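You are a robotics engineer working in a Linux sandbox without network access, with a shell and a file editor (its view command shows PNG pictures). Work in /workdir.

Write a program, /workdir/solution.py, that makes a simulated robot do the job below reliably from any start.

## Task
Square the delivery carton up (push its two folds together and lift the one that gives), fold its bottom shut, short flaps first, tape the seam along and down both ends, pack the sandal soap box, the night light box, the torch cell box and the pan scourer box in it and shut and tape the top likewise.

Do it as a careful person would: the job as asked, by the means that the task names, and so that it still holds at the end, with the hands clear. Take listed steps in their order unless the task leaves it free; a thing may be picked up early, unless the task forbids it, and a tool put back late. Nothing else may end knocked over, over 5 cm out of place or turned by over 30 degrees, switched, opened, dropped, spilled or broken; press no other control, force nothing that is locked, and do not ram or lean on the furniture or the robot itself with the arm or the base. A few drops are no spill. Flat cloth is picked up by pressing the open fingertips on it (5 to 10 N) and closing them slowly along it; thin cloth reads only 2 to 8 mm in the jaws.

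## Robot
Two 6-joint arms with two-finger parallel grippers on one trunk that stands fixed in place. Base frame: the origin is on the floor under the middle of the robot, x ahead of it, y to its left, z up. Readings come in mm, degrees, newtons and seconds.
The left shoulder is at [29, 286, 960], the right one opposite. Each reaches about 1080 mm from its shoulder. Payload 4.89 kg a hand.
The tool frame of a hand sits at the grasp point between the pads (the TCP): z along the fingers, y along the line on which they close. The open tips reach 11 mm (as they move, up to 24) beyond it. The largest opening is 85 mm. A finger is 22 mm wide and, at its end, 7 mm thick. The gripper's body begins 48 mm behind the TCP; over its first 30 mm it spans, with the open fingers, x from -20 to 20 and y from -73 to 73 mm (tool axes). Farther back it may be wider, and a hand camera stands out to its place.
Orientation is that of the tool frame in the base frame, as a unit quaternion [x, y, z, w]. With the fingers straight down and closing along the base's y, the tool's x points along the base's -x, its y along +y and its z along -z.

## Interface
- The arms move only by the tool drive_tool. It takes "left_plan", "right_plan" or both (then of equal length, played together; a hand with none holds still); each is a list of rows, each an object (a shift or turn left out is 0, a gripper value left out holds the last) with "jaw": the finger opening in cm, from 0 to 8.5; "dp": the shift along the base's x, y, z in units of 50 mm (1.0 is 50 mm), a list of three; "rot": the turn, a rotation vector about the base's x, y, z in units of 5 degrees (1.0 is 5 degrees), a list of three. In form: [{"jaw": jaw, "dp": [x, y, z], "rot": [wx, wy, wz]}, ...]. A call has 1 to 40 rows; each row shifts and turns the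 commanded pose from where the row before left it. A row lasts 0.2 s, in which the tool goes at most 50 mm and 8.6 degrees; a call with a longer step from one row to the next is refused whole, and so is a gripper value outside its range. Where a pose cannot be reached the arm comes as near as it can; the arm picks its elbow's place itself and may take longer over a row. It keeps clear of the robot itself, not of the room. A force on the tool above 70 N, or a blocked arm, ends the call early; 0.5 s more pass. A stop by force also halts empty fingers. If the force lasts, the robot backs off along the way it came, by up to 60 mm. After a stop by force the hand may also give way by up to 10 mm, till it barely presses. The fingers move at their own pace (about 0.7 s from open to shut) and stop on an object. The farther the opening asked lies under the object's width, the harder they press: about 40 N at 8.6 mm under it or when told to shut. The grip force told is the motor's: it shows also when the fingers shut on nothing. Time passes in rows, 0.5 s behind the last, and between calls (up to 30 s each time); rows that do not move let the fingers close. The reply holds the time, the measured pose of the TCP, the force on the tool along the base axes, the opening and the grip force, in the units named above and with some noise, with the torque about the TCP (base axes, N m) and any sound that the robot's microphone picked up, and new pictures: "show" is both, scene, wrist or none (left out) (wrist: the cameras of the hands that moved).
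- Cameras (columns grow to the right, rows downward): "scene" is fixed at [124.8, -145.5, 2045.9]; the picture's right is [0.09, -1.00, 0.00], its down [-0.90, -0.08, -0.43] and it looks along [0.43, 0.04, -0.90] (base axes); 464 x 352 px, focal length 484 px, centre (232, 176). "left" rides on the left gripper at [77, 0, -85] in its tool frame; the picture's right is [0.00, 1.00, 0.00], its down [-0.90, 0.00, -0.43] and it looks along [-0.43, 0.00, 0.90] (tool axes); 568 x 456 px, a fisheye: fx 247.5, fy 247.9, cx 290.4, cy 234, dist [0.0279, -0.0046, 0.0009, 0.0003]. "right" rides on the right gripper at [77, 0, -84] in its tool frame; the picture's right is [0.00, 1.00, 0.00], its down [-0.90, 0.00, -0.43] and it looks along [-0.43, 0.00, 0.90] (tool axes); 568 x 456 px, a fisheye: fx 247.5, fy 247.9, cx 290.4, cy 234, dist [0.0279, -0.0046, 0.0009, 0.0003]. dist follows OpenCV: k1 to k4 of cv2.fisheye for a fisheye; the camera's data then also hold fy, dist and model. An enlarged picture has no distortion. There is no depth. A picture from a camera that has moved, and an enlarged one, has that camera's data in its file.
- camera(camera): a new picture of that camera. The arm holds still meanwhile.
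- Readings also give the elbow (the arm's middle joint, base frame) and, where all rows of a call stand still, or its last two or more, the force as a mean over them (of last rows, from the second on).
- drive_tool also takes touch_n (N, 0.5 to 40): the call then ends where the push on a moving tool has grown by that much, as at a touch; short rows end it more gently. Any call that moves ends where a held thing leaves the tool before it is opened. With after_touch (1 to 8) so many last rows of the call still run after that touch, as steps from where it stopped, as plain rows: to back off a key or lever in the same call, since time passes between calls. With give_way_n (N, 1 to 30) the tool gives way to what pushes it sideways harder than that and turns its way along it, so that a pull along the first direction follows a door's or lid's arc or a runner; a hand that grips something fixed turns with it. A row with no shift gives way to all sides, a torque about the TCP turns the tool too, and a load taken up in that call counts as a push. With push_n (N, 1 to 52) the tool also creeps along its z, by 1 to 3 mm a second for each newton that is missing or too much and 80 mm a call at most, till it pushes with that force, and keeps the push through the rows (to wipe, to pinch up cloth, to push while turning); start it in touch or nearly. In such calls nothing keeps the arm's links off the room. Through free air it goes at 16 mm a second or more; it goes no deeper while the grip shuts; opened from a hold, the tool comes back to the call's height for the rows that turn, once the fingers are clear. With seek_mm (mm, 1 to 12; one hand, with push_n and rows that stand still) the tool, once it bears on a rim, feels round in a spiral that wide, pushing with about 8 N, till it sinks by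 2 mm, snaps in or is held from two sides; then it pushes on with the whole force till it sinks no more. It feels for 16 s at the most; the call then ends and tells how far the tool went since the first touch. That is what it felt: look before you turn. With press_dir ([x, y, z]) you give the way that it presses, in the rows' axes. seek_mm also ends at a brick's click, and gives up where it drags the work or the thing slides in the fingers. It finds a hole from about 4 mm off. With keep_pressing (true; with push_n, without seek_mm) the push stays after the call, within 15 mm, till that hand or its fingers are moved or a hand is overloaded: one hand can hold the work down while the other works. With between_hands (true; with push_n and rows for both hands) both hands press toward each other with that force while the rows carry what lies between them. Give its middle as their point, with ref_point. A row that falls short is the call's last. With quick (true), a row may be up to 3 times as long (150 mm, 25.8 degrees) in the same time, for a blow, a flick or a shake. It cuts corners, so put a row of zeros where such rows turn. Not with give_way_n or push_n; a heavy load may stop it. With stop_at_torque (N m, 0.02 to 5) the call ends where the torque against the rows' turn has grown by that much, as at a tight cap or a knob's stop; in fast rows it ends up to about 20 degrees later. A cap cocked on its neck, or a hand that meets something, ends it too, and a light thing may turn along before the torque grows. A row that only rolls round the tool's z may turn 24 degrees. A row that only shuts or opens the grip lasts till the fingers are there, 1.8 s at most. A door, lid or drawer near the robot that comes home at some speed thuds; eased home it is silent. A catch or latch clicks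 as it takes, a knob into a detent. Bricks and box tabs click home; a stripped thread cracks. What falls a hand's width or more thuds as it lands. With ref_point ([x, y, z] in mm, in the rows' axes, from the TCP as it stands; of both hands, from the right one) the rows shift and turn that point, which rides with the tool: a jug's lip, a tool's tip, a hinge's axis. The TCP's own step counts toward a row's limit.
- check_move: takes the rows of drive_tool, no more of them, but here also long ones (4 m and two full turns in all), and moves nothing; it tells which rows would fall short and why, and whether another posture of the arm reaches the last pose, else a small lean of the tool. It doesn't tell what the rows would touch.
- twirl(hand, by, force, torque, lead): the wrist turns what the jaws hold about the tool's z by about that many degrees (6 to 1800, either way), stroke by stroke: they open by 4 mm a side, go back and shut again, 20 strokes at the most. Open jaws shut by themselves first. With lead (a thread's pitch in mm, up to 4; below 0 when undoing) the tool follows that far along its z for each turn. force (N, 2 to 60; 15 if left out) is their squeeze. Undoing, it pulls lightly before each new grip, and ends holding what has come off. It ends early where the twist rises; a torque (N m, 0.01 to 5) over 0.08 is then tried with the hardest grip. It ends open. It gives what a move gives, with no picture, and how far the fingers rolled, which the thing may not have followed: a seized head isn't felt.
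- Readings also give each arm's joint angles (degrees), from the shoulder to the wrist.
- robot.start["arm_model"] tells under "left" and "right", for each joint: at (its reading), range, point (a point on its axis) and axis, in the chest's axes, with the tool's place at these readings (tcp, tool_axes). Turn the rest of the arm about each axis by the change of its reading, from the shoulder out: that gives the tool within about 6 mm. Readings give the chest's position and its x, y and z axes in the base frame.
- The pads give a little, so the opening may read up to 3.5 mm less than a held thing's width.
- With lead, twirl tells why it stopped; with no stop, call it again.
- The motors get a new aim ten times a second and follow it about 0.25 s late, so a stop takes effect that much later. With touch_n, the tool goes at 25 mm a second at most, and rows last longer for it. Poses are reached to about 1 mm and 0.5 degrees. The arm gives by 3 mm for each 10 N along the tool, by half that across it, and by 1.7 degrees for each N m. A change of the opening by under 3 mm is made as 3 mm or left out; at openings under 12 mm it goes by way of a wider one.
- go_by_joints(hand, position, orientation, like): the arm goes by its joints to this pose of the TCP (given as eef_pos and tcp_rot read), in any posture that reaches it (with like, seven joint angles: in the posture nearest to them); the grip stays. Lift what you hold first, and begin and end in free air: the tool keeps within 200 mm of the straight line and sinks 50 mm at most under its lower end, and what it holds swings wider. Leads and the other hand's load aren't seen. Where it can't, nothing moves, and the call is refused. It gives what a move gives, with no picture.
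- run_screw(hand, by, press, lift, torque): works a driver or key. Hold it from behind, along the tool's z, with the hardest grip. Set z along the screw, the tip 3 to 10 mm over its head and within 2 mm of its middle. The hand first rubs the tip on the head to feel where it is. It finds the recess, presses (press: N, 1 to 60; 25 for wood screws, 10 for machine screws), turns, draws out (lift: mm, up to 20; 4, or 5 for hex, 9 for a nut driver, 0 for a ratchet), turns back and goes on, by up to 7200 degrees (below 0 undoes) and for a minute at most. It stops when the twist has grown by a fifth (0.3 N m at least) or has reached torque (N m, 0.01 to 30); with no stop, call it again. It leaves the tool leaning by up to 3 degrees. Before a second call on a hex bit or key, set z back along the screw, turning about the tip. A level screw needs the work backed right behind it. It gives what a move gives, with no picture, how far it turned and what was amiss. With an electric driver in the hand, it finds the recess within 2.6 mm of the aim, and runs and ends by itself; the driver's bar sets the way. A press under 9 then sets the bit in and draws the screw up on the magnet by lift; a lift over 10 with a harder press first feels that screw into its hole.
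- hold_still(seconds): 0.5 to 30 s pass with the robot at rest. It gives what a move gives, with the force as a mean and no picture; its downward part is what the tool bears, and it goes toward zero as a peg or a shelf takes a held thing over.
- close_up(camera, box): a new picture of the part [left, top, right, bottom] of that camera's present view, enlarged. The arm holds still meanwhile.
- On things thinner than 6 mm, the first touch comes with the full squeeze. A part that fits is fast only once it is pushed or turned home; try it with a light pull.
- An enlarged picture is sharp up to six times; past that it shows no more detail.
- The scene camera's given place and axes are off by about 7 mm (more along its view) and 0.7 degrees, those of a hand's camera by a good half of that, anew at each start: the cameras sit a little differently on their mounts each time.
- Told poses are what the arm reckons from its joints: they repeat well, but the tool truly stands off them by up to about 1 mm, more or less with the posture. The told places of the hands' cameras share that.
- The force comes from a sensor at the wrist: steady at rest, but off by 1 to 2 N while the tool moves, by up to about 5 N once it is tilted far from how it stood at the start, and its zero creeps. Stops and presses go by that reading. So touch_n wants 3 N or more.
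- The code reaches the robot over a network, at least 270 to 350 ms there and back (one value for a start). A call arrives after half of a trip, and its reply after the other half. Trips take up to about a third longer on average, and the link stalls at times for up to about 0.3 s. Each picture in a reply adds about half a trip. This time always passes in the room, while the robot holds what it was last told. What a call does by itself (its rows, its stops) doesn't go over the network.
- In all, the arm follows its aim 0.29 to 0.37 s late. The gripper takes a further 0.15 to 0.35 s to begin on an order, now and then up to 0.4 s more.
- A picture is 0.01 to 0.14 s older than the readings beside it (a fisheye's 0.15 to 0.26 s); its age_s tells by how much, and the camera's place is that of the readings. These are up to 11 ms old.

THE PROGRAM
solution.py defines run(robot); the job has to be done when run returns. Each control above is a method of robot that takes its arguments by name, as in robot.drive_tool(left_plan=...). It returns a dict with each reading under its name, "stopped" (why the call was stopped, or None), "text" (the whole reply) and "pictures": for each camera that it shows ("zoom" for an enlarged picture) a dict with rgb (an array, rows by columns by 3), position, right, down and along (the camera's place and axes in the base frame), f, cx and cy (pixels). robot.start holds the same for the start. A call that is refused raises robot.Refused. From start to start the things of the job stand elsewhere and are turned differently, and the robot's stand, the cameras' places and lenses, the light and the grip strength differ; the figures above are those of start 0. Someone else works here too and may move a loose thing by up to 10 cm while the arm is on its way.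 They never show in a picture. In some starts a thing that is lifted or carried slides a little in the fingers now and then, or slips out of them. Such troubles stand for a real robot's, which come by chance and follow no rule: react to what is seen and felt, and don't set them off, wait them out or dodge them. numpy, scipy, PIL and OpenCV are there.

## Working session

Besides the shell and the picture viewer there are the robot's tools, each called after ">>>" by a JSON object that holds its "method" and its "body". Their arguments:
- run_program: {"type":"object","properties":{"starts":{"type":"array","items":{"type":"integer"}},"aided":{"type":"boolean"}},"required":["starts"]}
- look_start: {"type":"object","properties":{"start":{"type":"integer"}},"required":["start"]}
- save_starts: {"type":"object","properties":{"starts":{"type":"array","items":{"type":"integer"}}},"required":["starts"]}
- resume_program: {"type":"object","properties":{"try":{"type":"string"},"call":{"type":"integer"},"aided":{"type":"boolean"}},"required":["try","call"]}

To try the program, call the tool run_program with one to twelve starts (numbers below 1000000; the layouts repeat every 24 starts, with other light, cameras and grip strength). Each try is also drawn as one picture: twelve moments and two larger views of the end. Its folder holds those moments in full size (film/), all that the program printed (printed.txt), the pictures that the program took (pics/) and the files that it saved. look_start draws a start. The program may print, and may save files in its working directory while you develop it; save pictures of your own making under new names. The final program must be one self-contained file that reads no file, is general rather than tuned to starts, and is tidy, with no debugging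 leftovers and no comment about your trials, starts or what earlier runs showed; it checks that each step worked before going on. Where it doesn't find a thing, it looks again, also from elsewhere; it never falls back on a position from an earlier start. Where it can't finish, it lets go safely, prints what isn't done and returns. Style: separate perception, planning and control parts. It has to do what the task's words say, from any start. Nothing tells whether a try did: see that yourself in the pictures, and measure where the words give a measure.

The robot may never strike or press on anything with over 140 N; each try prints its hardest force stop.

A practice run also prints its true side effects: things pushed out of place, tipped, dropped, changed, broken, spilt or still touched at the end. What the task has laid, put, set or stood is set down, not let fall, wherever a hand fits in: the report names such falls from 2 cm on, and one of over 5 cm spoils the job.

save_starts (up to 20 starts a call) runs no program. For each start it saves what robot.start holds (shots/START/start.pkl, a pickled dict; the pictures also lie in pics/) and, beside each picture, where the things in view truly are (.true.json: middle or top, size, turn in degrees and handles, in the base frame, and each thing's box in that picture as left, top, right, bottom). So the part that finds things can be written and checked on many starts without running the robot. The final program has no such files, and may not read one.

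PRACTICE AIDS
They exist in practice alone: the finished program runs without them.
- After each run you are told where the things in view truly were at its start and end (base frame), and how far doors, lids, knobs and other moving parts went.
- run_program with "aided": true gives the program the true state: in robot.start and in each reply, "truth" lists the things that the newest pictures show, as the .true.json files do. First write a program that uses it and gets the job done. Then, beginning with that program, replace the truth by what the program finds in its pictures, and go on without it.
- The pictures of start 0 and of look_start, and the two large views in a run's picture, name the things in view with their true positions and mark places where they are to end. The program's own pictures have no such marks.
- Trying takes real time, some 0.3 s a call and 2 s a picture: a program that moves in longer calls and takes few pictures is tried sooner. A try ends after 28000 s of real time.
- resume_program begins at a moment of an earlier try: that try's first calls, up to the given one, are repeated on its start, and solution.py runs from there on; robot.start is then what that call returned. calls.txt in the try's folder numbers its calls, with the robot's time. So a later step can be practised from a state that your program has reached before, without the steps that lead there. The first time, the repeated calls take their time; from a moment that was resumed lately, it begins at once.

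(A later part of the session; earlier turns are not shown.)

```bash
cd /workdir && ls && wc -l src/*
```

```text
__pycache__
dev
pics
runs
shots
solution.py
src
start0
tmp
   17 src/00_head.py
   87 src/10_geometry.py
   93 src/20_robot.py
   91 src/30_shapes.py
  291 src/40_vision.py
  166 src/45_scene.py
  361 src/50_manoeuvres.py
  161 src/55_planner.py
  155 src/60_control.py
  503 src/70_job.py
 1925 total
```

```bash
cd /workdir && cat src/00_head.py src/10_geometry.py src/20_robot.py src/30_shapes.py
```

```text
"""Square up a flat carton, shut and tape its bottom, pack four boxes, shut and tape its top.

Parts: geometry, the robot's model, the things' shapes, perception, planning, control, the job.
Lengths are in mm, angles in degrees, forces in N. A pose is a 4 x 4 matrix in the base frame.
"""
import contextlib
import functools
import itertools
import math
import re
from collections import namedtuple

import cv2
import numpy as np
from scipy.spatial import ConvexHull
from scipy.spatial.transform import Rotation

# ======================================================================================
# Geometry
# ======================================================================================
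X, Y, Z = np.eye(3)
HANDS = ("left", "right")


class Failed(Exception):
    """A step of the job could not be done."""


def sind(angle):
    return np.sin(np.radians(angle))


def cosd(angle):
    return np.cos(np.radians(angle))


def unit(v):
    v = np.asarray(v, float)
    return v / (np.linalg.norm(v, axis=-1, keepdims=True) + 1e-12)


def dot(a, b):
    return (a * b).sum(-1)


def wrap(angle, period=360):
    return (angle + period / 2) % period - period / 2


def heading(azimuth):
    return np.stack([cosd(azimuth), sind(azimuth), 0.0 * np.asarray(azimuth)], -1)


def pose_of(point, x, z):
    """Poses at `point` with the z axis along `z` and the x axis as near to `x` as can be."""
    point, x, z = np.broadcast_arrays(np.asarray(point, float), x, unit(z))
    x = unit(x - z * dot(x, z)[..., None])
    pose = np.zeros(point.shape[:-1] + (4, 4))
    pose[..., :3, :] = np.stack([x, np.cross(z, x), z, point], -1)
    pose[..., 3, 3] = 1
    return pose


def shift(v):
    return pose_of(v, X, Z)


def turn(rotvec):
    pose = np.eye(4)
    pose[:3, :3] = Rotation.from_rotvec(np.asarray(rotvec, float), degrees=True).as_matrix()
    return pose


def planar(place, height):
    """Poses of things that stand level at places (x, y, yaw)."""
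    place = np.asarray(place, float)
    return pose_of(place[..., :3] * [1, 1, 0] + height * Z, heading(place[..., 2]), Z)


def place_of(pose):
    return np.array([pose[0, 3], pose[1, 3], math.degrees(math.atan2(pose[1, 0], pose[0, 0]))])


def apply(pose, points):
    """Points [n, 3] carried by poses [..., 4, 4], as [..., n, 3]."""
    return points @ np.swapaxes(pose[..., :3, :3], -1, -2) + pose[..., None, :3, 3]


def difference(a, b):
    """Shift and rotation vector, along the base axes, that lead from pose a to pose b."""
    return b[:3, 3] - a[:3, 3], Rotation.from_matrix(b[:3, :3] @ a[:3, :3].T).as_rotvec(degrees=True)


def blend(a, b, t):
    move, rotvec = difference(a, b)
    pose = turn(rotvec * t) @ a
    pose[:3, 3] = a[:3, 3] + move * t
    return pose


def grid(*axes):
    return np.array(list(itertools.product(*axes)), float)


# ======================================================================================
# The robot's model: joints, and balls that cover each arm (the left mirrors the right)
# ======================================================================================
SHOULDER = np.array([60.0, -420.0, 960.0])
SIDESTEP, UPPER_ARM, FOREARM, WRIST, TOOL = 134.0, 425.0, 392.0, 100.0, 242.0
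JOINT_LOW = np.array([-120, -48, 12, -64, 12, -173])
JOINT_HIGH = np.array([120, 110, 158, 269, 145, 173])
MIRROR = {"left": np.array([1.0, -1.0, 1.0]), "right": np.ones(3)}


def tip_length(jaw):
    """How far the fingertips stand beyond the TCP."""
    return np.interp(jaw, [0, 20, 40, 52, 60, 70, 85], [24, 23.5, 21.7, 20, 18.5, 16, 11])


def inverse_kinematics(hand, pose):
    """Joint angles (elbow up) for poses, and the room left in reach and joint ranges, as mm."""
    x, z, tcp = (pose[..., :3, k] * MIRROR[hand] for k in (0, 2, 3))
    wrist = tcp - TOOL * z - SHOULDER
    radius = np.hypot(wrist[..., 0], wrist[..., 1])
    q1 = np.degrees(np.arctan2(wrist[..., 1], wrist[..., 0]) - np.arcsin(np.minimum(SIDESTEP / radius, 1)))
    ahead, side = heading(q1), heading(q1 + 90)
    link = unit(np.cross(z, side))
    end = wrist - WRIST * link
    out, up = dot(end, ahead), end[..., 2]
    span = np.hypot(out, up)
    q3 = np.arccos(np.clip((span ** 2 - UPPER_ARM ** 2 - FOREARM ** 2) / (2 * UPPER_ARM * FOREARM), -1, 1))
    q2 = np.arctan2(out, up) - np.arctan2(FOREARM * np.sin(q3), UPPER_ARM + FOREARM * np.cos(q3))
    q4 = q2 + q3 - np.arctan2(-link[..., 2], dot(link, ahead))
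    q5 = np.arccos(np.clip(dot(z, side), -1, 1))
    q6 = np.arctan2(dot(x, np.cross(link, z)), -dot(x, link))
    joints = np.concatenate([q1[..., None], np.degrees(np.stack([q2, q3, q4, q5, q6], -1))], -1)
    within = 4 * np.minimum(joints - JOINT_LOW, JOINT_HIGH - joints).min(-1)
    return joints, np.minimum.reduce([within, UPPER_ARM + FOREARM - 5 - span, radius - SIDESTEP - 15])


def forward_kinematics(hand, joints):
    """Tool poses for joint angles, and the points [..., 7, 3] between which the links run."""
    q1, q2, q3, q4, q5, q6 = np.moveaxis(np.asarray(joints, float)[..., None], -2, 0)
    ahead, side = heading(q1[..., 0]), heading(q1[..., 0] + 90)
    elbow = SHOULDER + UPPER_ARM * (ahead * sind(q2) + Z * cosd(q2))
    end = elbow + FOREARM * (ahead * sind(q2 + q3) + Z * cosd(q2 + q3))
    link = ahead * cosd(q2 + q3 - q4) - Z * sind(q2 + q3 - q4)
    z = side * cosd(q5) + np.cross(side, link) * sind(q5)
    x = -link * cosd(q6) + np.cross(link, z) * sind(q6)
    wrist = end + SIDESTEP * side + WRIST * link
    points = [SHOULDER + 138 * side, elbow + 138 * side, elbow + 7 * side, end + 7 * side,
              end + SIDESTEP * side, end + SIDESTEP * side - 18 * link, wrist]
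    mirror = MIRROR[hand]
    return pose_of((wrist + TOOL * z) * mirror, x * mirror, z * mirror), np.stack(points, -2) * mirror


LINKS = [(0, 1, 62, 60, 6), (2, 3, 52, 42, 8), (3, 4, 42, 42, 3), (5, 6, 42, 42, 3)]
LINK_MIX = np.array([np.eye(7)[a] * (1 - t) + np.eye(7)[b] * t
                     for a, b, _, _, n in LINKS for t in np.linspace(0, 1, n)])
LINK_RADII = np.concatenate([np.linspace(ra, rb, n) for _, _, ra, rb, n in LINKS])
LINK_BULGES = np.r_[np.zeros(6), np.linspace(10, 25, 7), 40, np.full(6, 14)]  # the links' housings are not round
ARM = slice(0, len(LINK_RADII) + 2)
FINGERS = slice(len(LINK_RADII) + 9, len(LINK_RADII) + 15)
Body = namedtuple("Body", "centres radii joints room")


def hand_balls(jaw):
    """Wrist, camera, gripper body and fingers as rows of x, y, z, radius in the tool frame."""
    balls = [(0, 0, -258, 41), (0, 0, -200, 41), (0, 0, -140, 40), (0, 0, -85, 28), (81, 0, -98, 19),
             (52, 0, -110, 14), (-37, 0, -100, 19)]
    for depth, out, radius in ((-65, 42 + jaw / 7, 20), (-32, jaw / 2 + 15, 16), (-8, jaw / 2 + 5, 12),
                               (tip_length(jaw) - 10, jaw / 2 + 3, 11)):
        balls += [(0, out, depth, radius), (0, -out, depth, radius)]
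    return np.array(balls, float)


def ball_gap(a, b, part_a=slice(None), part_b=slice(None)):
    """The least gap between two bodies (or parts of them)."""
    pa, pb = a.centres[..., part_a, :], b.centres[..., part_b, :]
    squared = dot(pa, pa)[..., None] + dot(pb, pb)[..., None, :] - 2 * pa @ np.swapaxes(pb, -1, -2)
    return (np.sqrt(np.maximum(squared, 0)) - a.radii[part_a, None] - b.radii[part_b]).min((-1, -2))


def arm_body(hand, pose, jaw, load=None):
    """The arm's balls at tool poses, and its room toward its limits and the robot's own body."""
    joints, room = inverse_kinematics(hand, pose)
    local = hand_balls(jaw) if load is None else np.vstack([hand_balls(jaw), load])
    links = LINK_MIX @ forward_kinematics(hand, joints)[1]
    body = Body(np.concatenate([links, apply(pose, local[:, :3])], -2), np.r_[LINK_RADII, local[:, 3]], joints, None)
    x, y, z = np.moveaxis(body.centres[..., 9:, :], -1, 0)
    plate = np.hypot(np.hypot(np.maximum(x - 185, 0), np.maximum(abs(y) - 540, 0)), np.maximum(z - 797, 0))
    column = np.hypot(np.hypot(x - SHOULDER[0], abs(y) + SHOULDER[1]), np.maximum(z - 965, 0)) - 88
    trunk = (np.minimum(plate, column) - body.radii[9:]).min(-1)
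    folded = ball_gap(body, body, slice(0, 4), slice(14, None)) - 22
    return body._replace(room=np.minimum.reduce([room, trunk, folded]))


# ======================================================================================
# The things' shapes: lists of convex solids, in frames that lie on the table
# ======================================================================================
# The carton's frame has x along the seam. Its walls' mid-planes are at +-HALF_LENGTH, +-HALF_WIDTH.
HALF_LENGTH, HALF_WIDTH, HALF_WALL, FLAP, CARD = 112.0, 76.5, 51.0, 75.0, 3.4
RIM_ON_FLAPS = 2 * HALF_WALL + FLAP
RIM_ON_BOTTOM = 2 * HALF_WALL + CARD / 2
LYING, ON_FLAPS, ON_BOTTOM = 78.0, RIM_ON_FLAPS - HALF_WALL, RIM_ON_BOTTOM - HALF_WALL  # heights of the walls' middle
SHORT_DROP = 4.0  # the short flaps hinge this much nearer to the walls' middle than the long ones
FLAT = 2.0  # the short walls' angle as delivered
FLAT_MIDDLE = 75.0  # the flat carton's frame is under its lower long wall; its middle lies here

Goods = namedtuple("Goods", "name size hue")
SOAP = Goods("sandal soap box", (85, 52, 32), (0.27, 0.55))
NIGHT_LIGHT = Goods("night light box", (118, 42, 36), (0.44, -0.46))
TORCH_CELLS = Goods("torch cell box", (104, 52, 28), (-0.11, -0.10))
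SCOURER = Goods("pan scourer box", (95, 50, 38), (-0.67, 0.31))
GOODS = (TORCH_CELLS, NIGHT_LIGHT, SOAP, SCOURER)
TRAY_FLOOR = 4.0

# The gun's frame lies under its handle, with x toward the nose and z up as it lies on its side.
GUN_HEIGHT = 29.0
GUN_ROLLER = np.array([234.0, -35.0, 27.5])
ROLLER_RADIUS = 12.0


def cuboid(xs, ys, zs):
    return grid(xs, ys, zs)


def disc(x, y, radius, zs):
    rim = heading(np.arange(0, 360, 18)) * radius + [x, y, 0]
    return np.vstack([rim + z * Z for z in zs])


def panel(start, end, across):
    """A piece of card between two points, reaching `across` (a vector) to both sides."""
    face = unit(np.cross(np.subtract(end, start), across)) * CARD / 2
    return np.array([np.add(p, a * across + b * face) for p in (start, end) for a in (-1, 1) for b in (-1, 1)])


def tube_shape(angle):
    """The carton with all flaps straight, lying on a long wall, its short walls at `angle`."""
    opened = min(1.0, sind(angle) * 2)
    half, lift = 110 + 2 * opened, Z * 2 * (1 - opened)
    rise = (150 + 3 * opened) * (X * cosd(angle) + Z * sind(angle)) + 2 * lift
    a, b = Z * CARD / 2 - half * X, Z * CARD / 2 + half * X
    solids = []
    for start, end, drop in ((a, b, 0), (a + rise, b + rise, 0),
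                             (a + lift, a + rise, SHORT_DROP), (b, b + rise - lift, SHORT_DROP)):
        inset = unit(end - start) * (3.5 + 1.8 * opened)
        solids += [panel(start, end, HALF_WALL * Y), panel(start + inset, end - inset, (HALF_WALL + FLAP - drop) * Y)]
    return solids


def standing_shape(rim, short_a, short_b, long_a, long_b):
    """The carton upright, its four upper flaps folded inward by these angles."""
    u, v, foot = HALF_LENGTH + CARD / 2, HALF_WIDTH + CARD / 2, rim - 2 * HALF_WALL
    flap_u, flap_v = HALF_LENGTH - 5.3, HALF_WIDTH - 5.3
    solids = [cuboid((-u, u), (-v, v), (foot, rim)), cuboid((-flap_u, flap_u), (-v, v), (0, foot + 1)),
              cuboid((-u, u), (-flap_v, flap_v), (SHORT_DROP, foot + 5))]
    for inward, angle in ((X, short_a), (-X, short_b), (Y, long_a), (-Y, long_b)):
        is_short = inward[0] != 0
        hinge = -inward * [HALF_LENGTH, HALF_WIDTH, 0] + Z * (rim - SHORT_DROP * is_short)
        across = np.cross(Z, inward) * (flap_v if is_short else flap_u)
        solids.append(panel(hinge, hinge + FLAP * (Z * cosd(angle) + inward * sind(angle)), across))
    return solids


def lying_shape(open_side):
    """The carton on a long wall with one end shut, the open end toward y * open_side."""
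    pose = shift(Z * (HALF_WIDTH + CARD / 2)) @ turn(-90 * open_side * X) @ shift(-Z * (RIM_ON_BOTTOM - HALF_WALL))
    return [apply(pose, solid) for solid in standing_shape(RIM_ON_BOTTOM, 0, 0, 0, 0)]


def goods_shape(goods, floor):
    length, width, height = goods.size
    return [cuboid((-length / 2, length / 2), (-width / 2, width / 2), (floor, floor + height))]


def leaflet_face(across, up):
    """Points on the leaflet's leaning face: `across` in mm, `up` as a share of its height."""
    return np.array([(x, -96 + 151 * t, 265 * t) for x in across for t in up])


TRAY = [cuboid((-80, 80), (-160, 160), (0, 14))]
LEAFLET = [np.vstack([cuboid((-210, 210), (-96, 96), (0,)), leaflet_face((-210, 210), (1,)),
                      cuboid((-210, 210), (96,), (265,))])]
GUN_RED = [solid + GUN_HEIGHT * Z for solid in (cuboid((-56, 69.5), (-8.8, 8.8), (-13, 13)), disc(130.4, 25.8, 36.8, (23.4, 25.4)))]
GUN_ROLL = [disc(130.4, 25.8, 52, (4, 54))]
GUN_BULK = [cuboid((-58, 80), (-12, 12), (0, 46)), cuboid((76, 184), (-30, 79), (0, 58)), cuboid((180, 247), (-48, 20), (0, 55))]
```

```bash
cd /workdir && cat src/50_manoeuvres.py
```

```text
# ======================================================================================
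# Planning: the manoeuvres, each in the frame of the thing that it handles
# ======================================================================================
# `phases` maps a name to each hand's poses; the first phase hovers clear of the thing.
# `swept` holds points that the thing passes; `slack` lets the two hands' balls overlap;
# `cost` is how much more room than the others' an option must leave to be chosen.
Manoeuvre = namedtuple("Manoeuvre", "phases jaws loads swept slack cost", defaults=({}, None, 0, 0))
SIDES = {"left": -1, "right": 1}  # the end of the carton, along its x, at which each hand works


def fingertip(point, z, x, jaw, edge=0.0):
    """Tool poses that put the fingertips' middle, moved by `edge` along the tool's x, at points."""
    return pose_of(point, x, z).reshape(-1, 4, 4) @ shift([-edge, 0, -tip_length(jaw)])


def leaning(lean, toward):
    """The tool's z when it points down and, by `lean`, toward a level direction."""
    return toward * sind(lean) - Z * cosd(lean)


def column(values):
    return np.array(values, float).reshape(-1, 1)


def both(make, *args):
    return {hand: make(side, *args) for hand, side in SIDES.items()}


def moved(poses, *shifts):
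    """The last of the poses, shifted by each of the vectors."""
    return shift(np.array(shifts, float)) @ poses[-1]


def feeling_options():
    """A fingertip comes down on the table beside the flat carton."""
    spots = [(x, y, 0) for x in (-150, 0, 150, 300) for y in (-160, -80, 0, 80, 160) if abs(x - 75) > 100 or abs(y) > 125]
    return [Manoeuvre({"hover": {hand: fingertip(spot + 110 * Z, -Z, x, 60)}, "ready": {hand: fingertip(spot + 25 * Z, -Z, x, 60)}},
                      {hand: 60}) for spot in spots for hand, side in SIDES.items() for x in (side * X, -Y)]


def dragging_options(target):
    """Both hands press on the flat carton and slide it to `target`."""
    middle = shift(FLAT_MIDDLE * X)
    frames = np.array([blend(middle, target @ middle, t) for t in np.linspace(0, 1, 9)])
    swept = apply(frames, grid(np.linspace(-185, 185, 9), np.linspace(-126, 126, 5), [8])).reshape(-1, 3)
    options = []
    for azimuth, roll in itertools.product((0, -40, 40, -80, 80), (0, 1)):
        def hand(side, height):
            outward = side * heading(azimuth)
            return fingertip(outward * [125, 90, 0] + height * Z, -Z, side * np.cross(Z, outward) if roll else outward, 60)
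        options.append(Manoeuvre({"hover": both(lambda s: frames[0] @ hand(s, 130)),
                                  "press": both(lambda s: frames[0] @ hand(s, column([22, 8.5]))),
                                  "drag": both(lambda s: frames @ hand(s, 8.5)),
                                  "leave": both(lambda s: frames[-1] @ hand(s, 130))}, dict(left=60, right=60), swept=swept))
    return options


def squaring(shove, angle):
    """The left fingers stop one fold; the right ones push the other, lift it and carry it past upright.

    The carton, open by `angle` so far, is shoved along meanwhile to give the left hand room to lean.
    """
    def left(angles, slides):
        lean = np.clip((angles - 40) * 0.7, 0, 48)
        return fingertip(X * (slides - 114) + Z * (1.5 + 22 * sind(lean)), leaning(lean, X), -X, 60, -11)

    def right(angles, slides):
        z = leaning(np.clip((angles - 50) * 0.5, 0, 30), X)
        fold = X * (slides + 106 + 150 * cosd(angles) + 5 * sind(angles)) + Z * (150 * sind(angles) + 6)
        return fingertip(fold + 12 * z, z, X, 60, -11)

    def upright(x, heights):
        return fingertip(X * column(x) + Z * column(heights), -Z, X, 60, -11)

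    first = max(25.0, angle - 12)
    out, back = column(np.linspace(first, 122, 25)), column(np.linspace(118, 82, 9))
    slides = np.minimum(shove, 150 * (1 - cosd(out)))
    stop = left(column([0]), 0)
    if angle < 15:
        phases = {"hover": dict(left=moved(stop, [-8, 0, 130]), right=upright(280, 130)),
                  "ready": dict(left=moved(stop, [-4, 0, 20], [-4, 0, 0], [0, 0, 0]), right=upright([274, 272, 272], [20, 1.5, 1.5])),
                  "close": dict(right=upright(248, 1.5)),
                  "lift": dict(right=upright([256, 254, 234], [1.5, 8, 28]))}
    else:
        ahead = right(out[:1], 0)
        phases = {"hover": dict(left=moved(stop, [-25, 0, 190]), right=moved(ahead, [20, 0, 190 - ahead[0, 2, 3]])),
                  "ready": dict(left=moved(left(out[:1], 0), [-25, 0, 0], [0, 0, 0]), right=moved(ahead, [20, 0, 0], [10, 0, 0]))}
    phases["sweep"] = dict(left=left(out, slides), right=right(out, slides))
    phases["back"] = dict(left=left(back, shove), right=right(back, shove))
    phases["leave"] = dict(left=moved(phases["back"]["left"], [-20, 0, 10], [-45, 0, 170]),
                           right=moved(phases["back"]["right"], [15, 0, 0], [30, 0, 70]))
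    return Manoeuvre(phases, dict(left=60, right=60), swept=grid(np.linspace(-110, 262, 9), (-126, 0, 126), [8]))


def squaring_options(angle):
    return [squaring(shove, angle) for shove in (110, 150, 70)]


# The hands clamp the carton by its end walls. A stance is the camera's side (1 is outward),
# the tool's angle to the seam and its roll off the vertical; each hand chooses its own.
CLAMP_ROLLS = {1: (-45, -20, -65), -1: (45, 70, 25), 0: (0, -25, -50, 25)}  # for so many quarter turns


def stances(turns):
    return [(camera, angle, roll) for camera, angle in ((1, 40), (-1, 40), (-1, 58)) for roll in CLAMP_ROLLS[turns]]


def clamp(hand, stance, gap, height=0.0):
    """Fingertips against an end wall, `gap` from the carton's middle."""
    camera, angle, roll = stance
    outward, back = SIDES[hand] * X, Z * cosd(roll) + Y * sind(roll)
    point = outward * column(gap) + Z * column(height)
    return fingertip(point, -outward * cosd(angle) - back * sind(angle), camera * back, 70, 11 * camera)


def clamping(hand, stance, height):
    """Phases that close in on a carton whose walls' middle is at `height`, or leave it when played backward."""
    return {"hover": {hand: clamp(hand, stance, 165, height + 110)}, "near": {hand: clamp(hand, stance, [135, 116], height)},
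            "squeeze": {hand: clamp(hand, stance, 107.5, height)}}


def clamping_steps(height):
    """What a place must leave room for if the carton is to be set down there and taken up again."""
    return [[Manoeuvre(clamping(hand, stance, height), {hand: 70}) for stance in stances(0)] for hand in HANDS]


def carrying_steps(height, target, target_height, turns):
    """Each hand's options to lift the carton, give it quarter turns about its x and set it down at `target`."""
    lift = shift(Z * (175 if turns else height + 25))
    frames = np.array([blend(lift, target @ lift, t) @ turn(-90 * turns * t * X) for t in np.linspace(0, 1, 13)])
    low, size = min(height, 126), np.array([114, 126, 78] if height == LYING else [114, 78, 126])
    swept = apply(frames, np.maximum(grid(*[(-1, -0.5, 0, 0.5, 1)] * 3) * size, [-999, -999, -low])).reshape(-1, 3)

    def option(hand, stance):
        phases = clamping(hand, stance, height)
        phases["carry"] = {hand: frames @ clamp(hand, stance, 107.5)}
        down = clamping(hand, np.add(stance, [0, 0, 90 * turns]), target_height - 1)
        for name, like in (("lower", "squeeze"), ("release", "near"), ("leave", "hover")):
            phases[name] = {hand: target @ down[like][hand][::-1]}
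        return Manoeuvre(phases, {hand: 70}, swept=swept)

    return [[option(hand, stance) for stance in stances(turns)] for hand in HANDS]


def joined(a, b):
    """Two hands' manoeuvres as one."""
    return a._replace(phases={name: {**a.phases[name], **b.phases[name]} for name in a.phases}, jaws={**a.jaws, **b.jaws})


def on_flap(hinge, inward, angles, radius):
    """Points on a flap that is folded inward by `angles`, and the normals of its outer face."""
    return (hinge + radius * (Z * cosd(angles) + inward * sind(angles)), Z * sind(angles) - inward * cosd(angles))


def short_folding_options(rim, bend=153):
    """The short flaps are bent far in, so that they stay level when they spring back."""
    def push(side, angles):
        point, normal = on_flap(side * HALF_LENGTH * X + (rim - SHORT_DROP) * Z, -side * X, column(angles), 52)
        z = leaning(10, -side * X)
        across = abs(dot(normal, np.cross(Y, z)))[:, None]
        return fingertip(point + (CARD / 2 + 11 * across) * normal, z, side * X, 0)

    return [Manoeuvre({"hover": both(lambda s: moved(push(s, 0), [35 * s, 0, 90])),
                       "ready": both(lambda s: moved(push(s, 0), [16 * s, 0, 40], [12 * s, 0, 0])),
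                       "fold": both(push, np.arange(0, 111, 5)),
                       "bend": both(push, np.linspace(113, bend, 11)),
                       "leave": both(lambda s: np.vstack([push(s, np.linspace(145, 60, 9)), moved(push(s, 60), [25 * s, 0, 110])]))},
                      dict(left=0, right=0))]


def long_folding_options(rim):
    """Both long flaps are pushed shut at once, so that the carton does not slide."""
    def push(side, flap, angles):
        angles = column(angles)
        early = np.clip(1 - angles / 60, 0, 1)
        point, normal = on_flap(flap * side * HALF_WIDTH * Y + rim * Z, -flap * side * Y, angles, 52 + 6 * early)
        cos, sin = cosd(angles), np.maximum(sind(angles), 0)
        stand_off = CARD / 2 + (7 + 6 * cos) * cos + 11 * sind(28) * sin
        return fingertip(point + stand_off * normal - 10 * side * early * X, leaning(28, -side * X), side * X, 0)

    return [Manoeuvre({"hover": both(lambda s: moved(push(s, flap, -35), [45 * s, 0, 100])),
                       "ready": both(lambda s: moved(push(s, flap, -35), [15 * s, 8 * s * flap, 35], [0, 8 * s * flap, 0])),
                       "begin": both(push, flap, np.arange(-35, 36, 5)),
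                       "fold": both(push, flap, np.linspace(40, 95, 12)),
                       "leave": both(lambda s: np.vstack([push(s, flap, np.linspace(88, 30, 7)),
                                                          moved(push(s, flap, 30), [45 * s, 15 * s * flap, 80])]))},
                      dict(left=0, right=0), slack=45) for flap in (1, -1)]


def splaying_options(rim):
    """The long flaps are bent outward from within, to let the packing hand's camera pass."""
    def push(side, flap, angles):
        angles = column(angles)
        point, normal = on_flap(flap * side * HALF_WIDTH * Y + rim * Z, -flap * side * Y, angles, 58)
        stand_off = 9 * cosd(angles) - 5 * sind(angles)
        return fingertip(point - stand_off * normal - 10 * side * X, leaning(28, -side * X), side * X, 0)

    return [Manoeuvre({"hover": both(lambda s: moved(push(s, flap, 0), [45 * s, -15 * s * flap, 95])),
                       "ready": both(lambda s: moved(push(s, flap, 0), [15 * s, -15 * s * flap, 35], [0, -12 * s * flap, 0])),
                       "bend": both(push, flap, np.arange(0, -46, -5)),
                       "leave": both(lambda s: np.vstack([push(s, flap, [-30, -15, 0]), moved(push(s, flap, 0), [45 * s, 0, 95])]))},
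                      dict(left=0, right=0), slack=45) for flap in (1, -1)]


# ---- the tape gun ----
GUN_BALLS = np.array([(-40, 0, 29, 20), (0, 0, 29, 20), (60, 0, 29, 20), (130, 26, 29, 59), (185, -12, 27, 36), (228, -32, 27, 31)], float)
TAPING_TILT, STEEP_TILT = 45, 80
START_LEAN, END_LEAN, CUT_LEAN, TAIL = -15.0, 52.0, 24.0, 52.0


def gun_grip(tilt):
    """The tool's pose in the gun's frame when it holds the handle, `tilt` off the handle's line."""
    return pose_of([40, 0, GUN_HEIGHT + 3], X * sind(tilt) + Z * cosd(tilt), X * cosd(tilt) - Z * sind(tilt))


def load_of(balls, grip):
    """Balls of a thing's frame in the frame of the tool that holds it at `grip`."""
    return np.column_stack([apply(np.linalg.inv(grip), balls[:, :3]), balls[:, 3]])


def gun_handling_options(grip):
    held = grip[None]
    return [Manoeuvre({"hover": dict(right=moved(held, [-25, 0, 85])), "reach": dict(right=moved(held, [0, 0, 40], [0, 0, 0])),
                       "lift": dict(right=moved(held, [0, 0, 110]))}, dict(right=50))]


def roller_track(rim):
    """The roller's way up one end wall, along the seam and down the other, in legs of (points, normals, leans)."""
    end, top = HALF_LENGTH + CARD / 2, rim + CARD / 2

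    def leg(xs, zs, angles, leans, count):
        x, z, angle, lean = (column(np.linspace(*pair, count)) for pair in (xs, zs, angles, leans))
        return X * x + Z * z, X * cosd(angle) + Z * sind(angle), lean

    return {"press": leg((end, end), (top - TAIL, top - TAIL), (0, 0), (START_LEAN, START_LEAN), 1),
            "up": leg((end, end), (top - TAIL, top), (0, 0), (START_LEAN, START_LEAN), 4),
            "onto": leg((end, end), (top, top), (0, 90), (START_LEAN, START_LEAN), 7),
            "near third": leg((end, 50), (top, top), (90, 90), (START_LEAN, -8), 4),
            "to middle": leg((50, 0), (top, top), (90, 90), (-8, 0), 3),
            "far third": leg((0, -50), (top, top), (90, 90), (0, 30), 6),
            "to edge": leg((-50, 12 - end), (top, top), (90, 90), (30, END_LEAN), 6),
            "half over": leg((-end, -end), (top, top), (90, 135), (END_LEAN, END_LEAN), 4),
            "over": leg((-end, -end), (top, top), (135, 180), (END_LEAN, END_LEAN), 4),
            "down": leg((-end, -end), (top, top - TAIL), (180, 180), (END_LEAN, END_LEAN), 4),
            "cut": leg((-end, -end), (top - TAIL, top - TAIL), (180, 180), (END_LEAN, CUT_LEAN), 8)}


def gun_poses(leg, grip, stand_off=0.0):
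    """Tool poses that hold the roller `stand_off` away from a leg of its track."""
    points, normals, leans = leg
    centres = points + normals * (ROLLER_RADIUS + stand_off)
    return pose_of(centres, leaning(leans, X), -Y) @ shift(-GUN_ROLLER) @ grip


def tape_start_options(rim, grip):
    """The left fingers hold both long flaps down ahead of the gun, which tapes from its end wall to the middle."""
    track, options = roller_track(rim), []
    start = gun_poses(track["press"], grip, 30)
    for ahead, lean, camera in itertools.product((75, 95), (20, 35), (1, -1)):
        def straddle(heights):
            point = -ahead * X + Z * (rim + CARD / 2 + 11 * sind(lean) + column(heights))
            return fingertip(point, leaning(lean, X), camera * X, 85)
        options.append(Manoeuvre({"hover": dict(left=straddle(110), right=moved(start, [10, 0, 70])),
                                  "hold": dict(left=straddle([45, 0])), "ready": dict(right=start),
                                  "roll": dict(right=np.vstack([gun_poses(track[leg], grip) for leg in ("up", "to middle")])),
                                  "let go": dict(left=moved(straddle(0), [0, 0, 25], [-50, 0, 110]))},
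                                 dict(left=85, right=22), dict(right=load_of(GUN_BALLS, grip))))
    return options


def tape_end_options(rim, grip):
    """The left fingers press on the taped top, behind the gun, while it runs down the far wall and cuts."""
    track, options = roller_track(rim), []
    edge = gun_poses(track["to edge"], grip)[-1:]
    cut = gun_poses(track["cut"], grip)
    for spot, lean, azimuth in itertools.product(((70, 50, 0), (25, 50, 0)), (20, 40), (60, 95, 130, 165)):
        def press(heights):
            point = spot + Z * (rim + CARD / 2 + 11 * sind(lean) + column(heights))
            return fingertip(point, leaning(lean, -heading(azimuth)), heading(azimuth), 20)
        options.append(Manoeuvre({"hover": dict(left=press(70), right=edge), "hold": dict(left=press([15, 0])),
                                  "roll": dict(right=np.vstack([gun_poses(track["down"], grip), cut])),
                                  "away": dict(right=moved(cut, [-30, 0, 5], [-50, 0, 100])),
                                  "let go": dict(left=press([25, 80]))},
                                 dict(left=20, right=22), dict(right=load_of(GUN_BALLS, grip))))
    return options


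# ---- the boxes ----
CARTON_FLOOR = 7.2
# Where each box is let go in the carton: along its x, and how high. The short flaps must swing far
# down past them, so the flattest box is pushed on to the end wall and the last one lies on top.
SLOTS = {TORCH_CELLS: (39, CARTON_FLOOR), NIGHT_LIGHT: (25, CARTON_FLOOR), SOAP: (-35, CARTON_FLOOR),
         SCOURER: (0, CARTON_FLOOR + NIGHT_LIGHT.size[2])}
PUSHED_TO = 82.0


def box_grip(goods, camera):
    """The tool's pose in a box's frame (at its bottom), with the camera toward the end `camera`."""
    return fingertip(Z * (goods.size[2] - 14), leaning(10, camera * X), camera * X, goods.size[1])[0]


def box_balls(goods):
    length, width, height = goods.size
    return np.array([(x * (length - width) / 2, 0, height / 2, 0.62 * width) for x in (-1, 0, 1)])


def picking_options(goods):
    """A box at the edge of the arm's reach is taken with the hand canted; it aligns itself in the fingers."""
    top = shift(Z * goods.size[2])

    def at(camera, cant, *heights):
        canted = shift(TRAY_FLOOR * Z) @ top @ turn(cant * X) @ np.linalg.inv(top)
        return dict(left=canted @ shift(Z * column(heights)) @ box_grip(goods, camera))
    return [Manoeuvre({"hover": at(*way, 75), "reach": at(*way, 25, 0), "lift": at(*way, 20, 100)},
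                      dict(left=goods.size[1] + 18), cost=abs(way[1]) / 2)
            for way in itertools.product((1, -1), (0, 8, -8, 16, -16))]


def placing_options(goods):
    x, floor = SLOTS[goods]

    def at(camera, *heights):
        return dict(left=shift(x * X + Z * column(heights)) @ turn(90 * Z) @ box_grip(goods, camera))
    above = RIM_ON_BOTTOM + FLAP + 25
    return [Manoeuvre({"hover": at(camera, above), "enter": at(camera, floor + 50), "lower": at(camera, floor),
                       "leave": at(camera, floor + 30, above)}, dict(left=goods.size[1] + 6)) for camera in (1, -1)]


def pushing_options(goods):
    """Nearly shut fingers push a box along the carton's floor to the end wall."""
    start, end = (x - goods.size[1] / 2 - 23 for x in (SLOTS[goods][0] - 10, PUSHED_TO))

    def at(camera, xs, heights):
        return dict(left=fingertip(X * column(xs) + Z * column(heights), leaning(10, camera * Y), camera * Y, 20))
    above, low = RIM_ON_BOTTOM + FLAP + 45, CARTON_FLOOR + 10
    return [Manoeuvre({"hover": at(camera, start, above), "enter": at(camera, start, low), "push": at(camera, end, low),
                       "leave": at(camera, [end - 12, end - 20], [low + 10, above])}, dict(left=20)) for camera in (1, -1)]


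def folding_steps(rim):
    return [short_folding_options(rim), long_folding_options(rim)]


def taping_steps(rim):
    return [tape_end_options(rim, gun_grip(TAPING_TILT)), tape_start_options(rim, gun_grip(TAPING_TILT))]


def packing_steps():
    return [splaying_options(RIM_ON_BOTTOM), placing_options(TORCH_CELLS), placing_options(SOAP)]


def lookout_options(hand, target, distance, azimuths):
    """Poses, in the base frame, from which a hand's camera looks at `target`; the best come first."""
    options = []
    for azimuth, elevation, roll in itertools.product(azimuths, (55, 68), (0, 90, -90, 180)):
        z = -heading(azimuth) * cosd(elevation) - Z * sind(elevation)
        pose = pose_of(target - distance * z, Z, z) @ turn(roll * Z) @ shift([-77, 0, 85])
        options.append(Manoeuvre({"hover": {hand: pose[None]}}, {hand: 85}))
    return options
```

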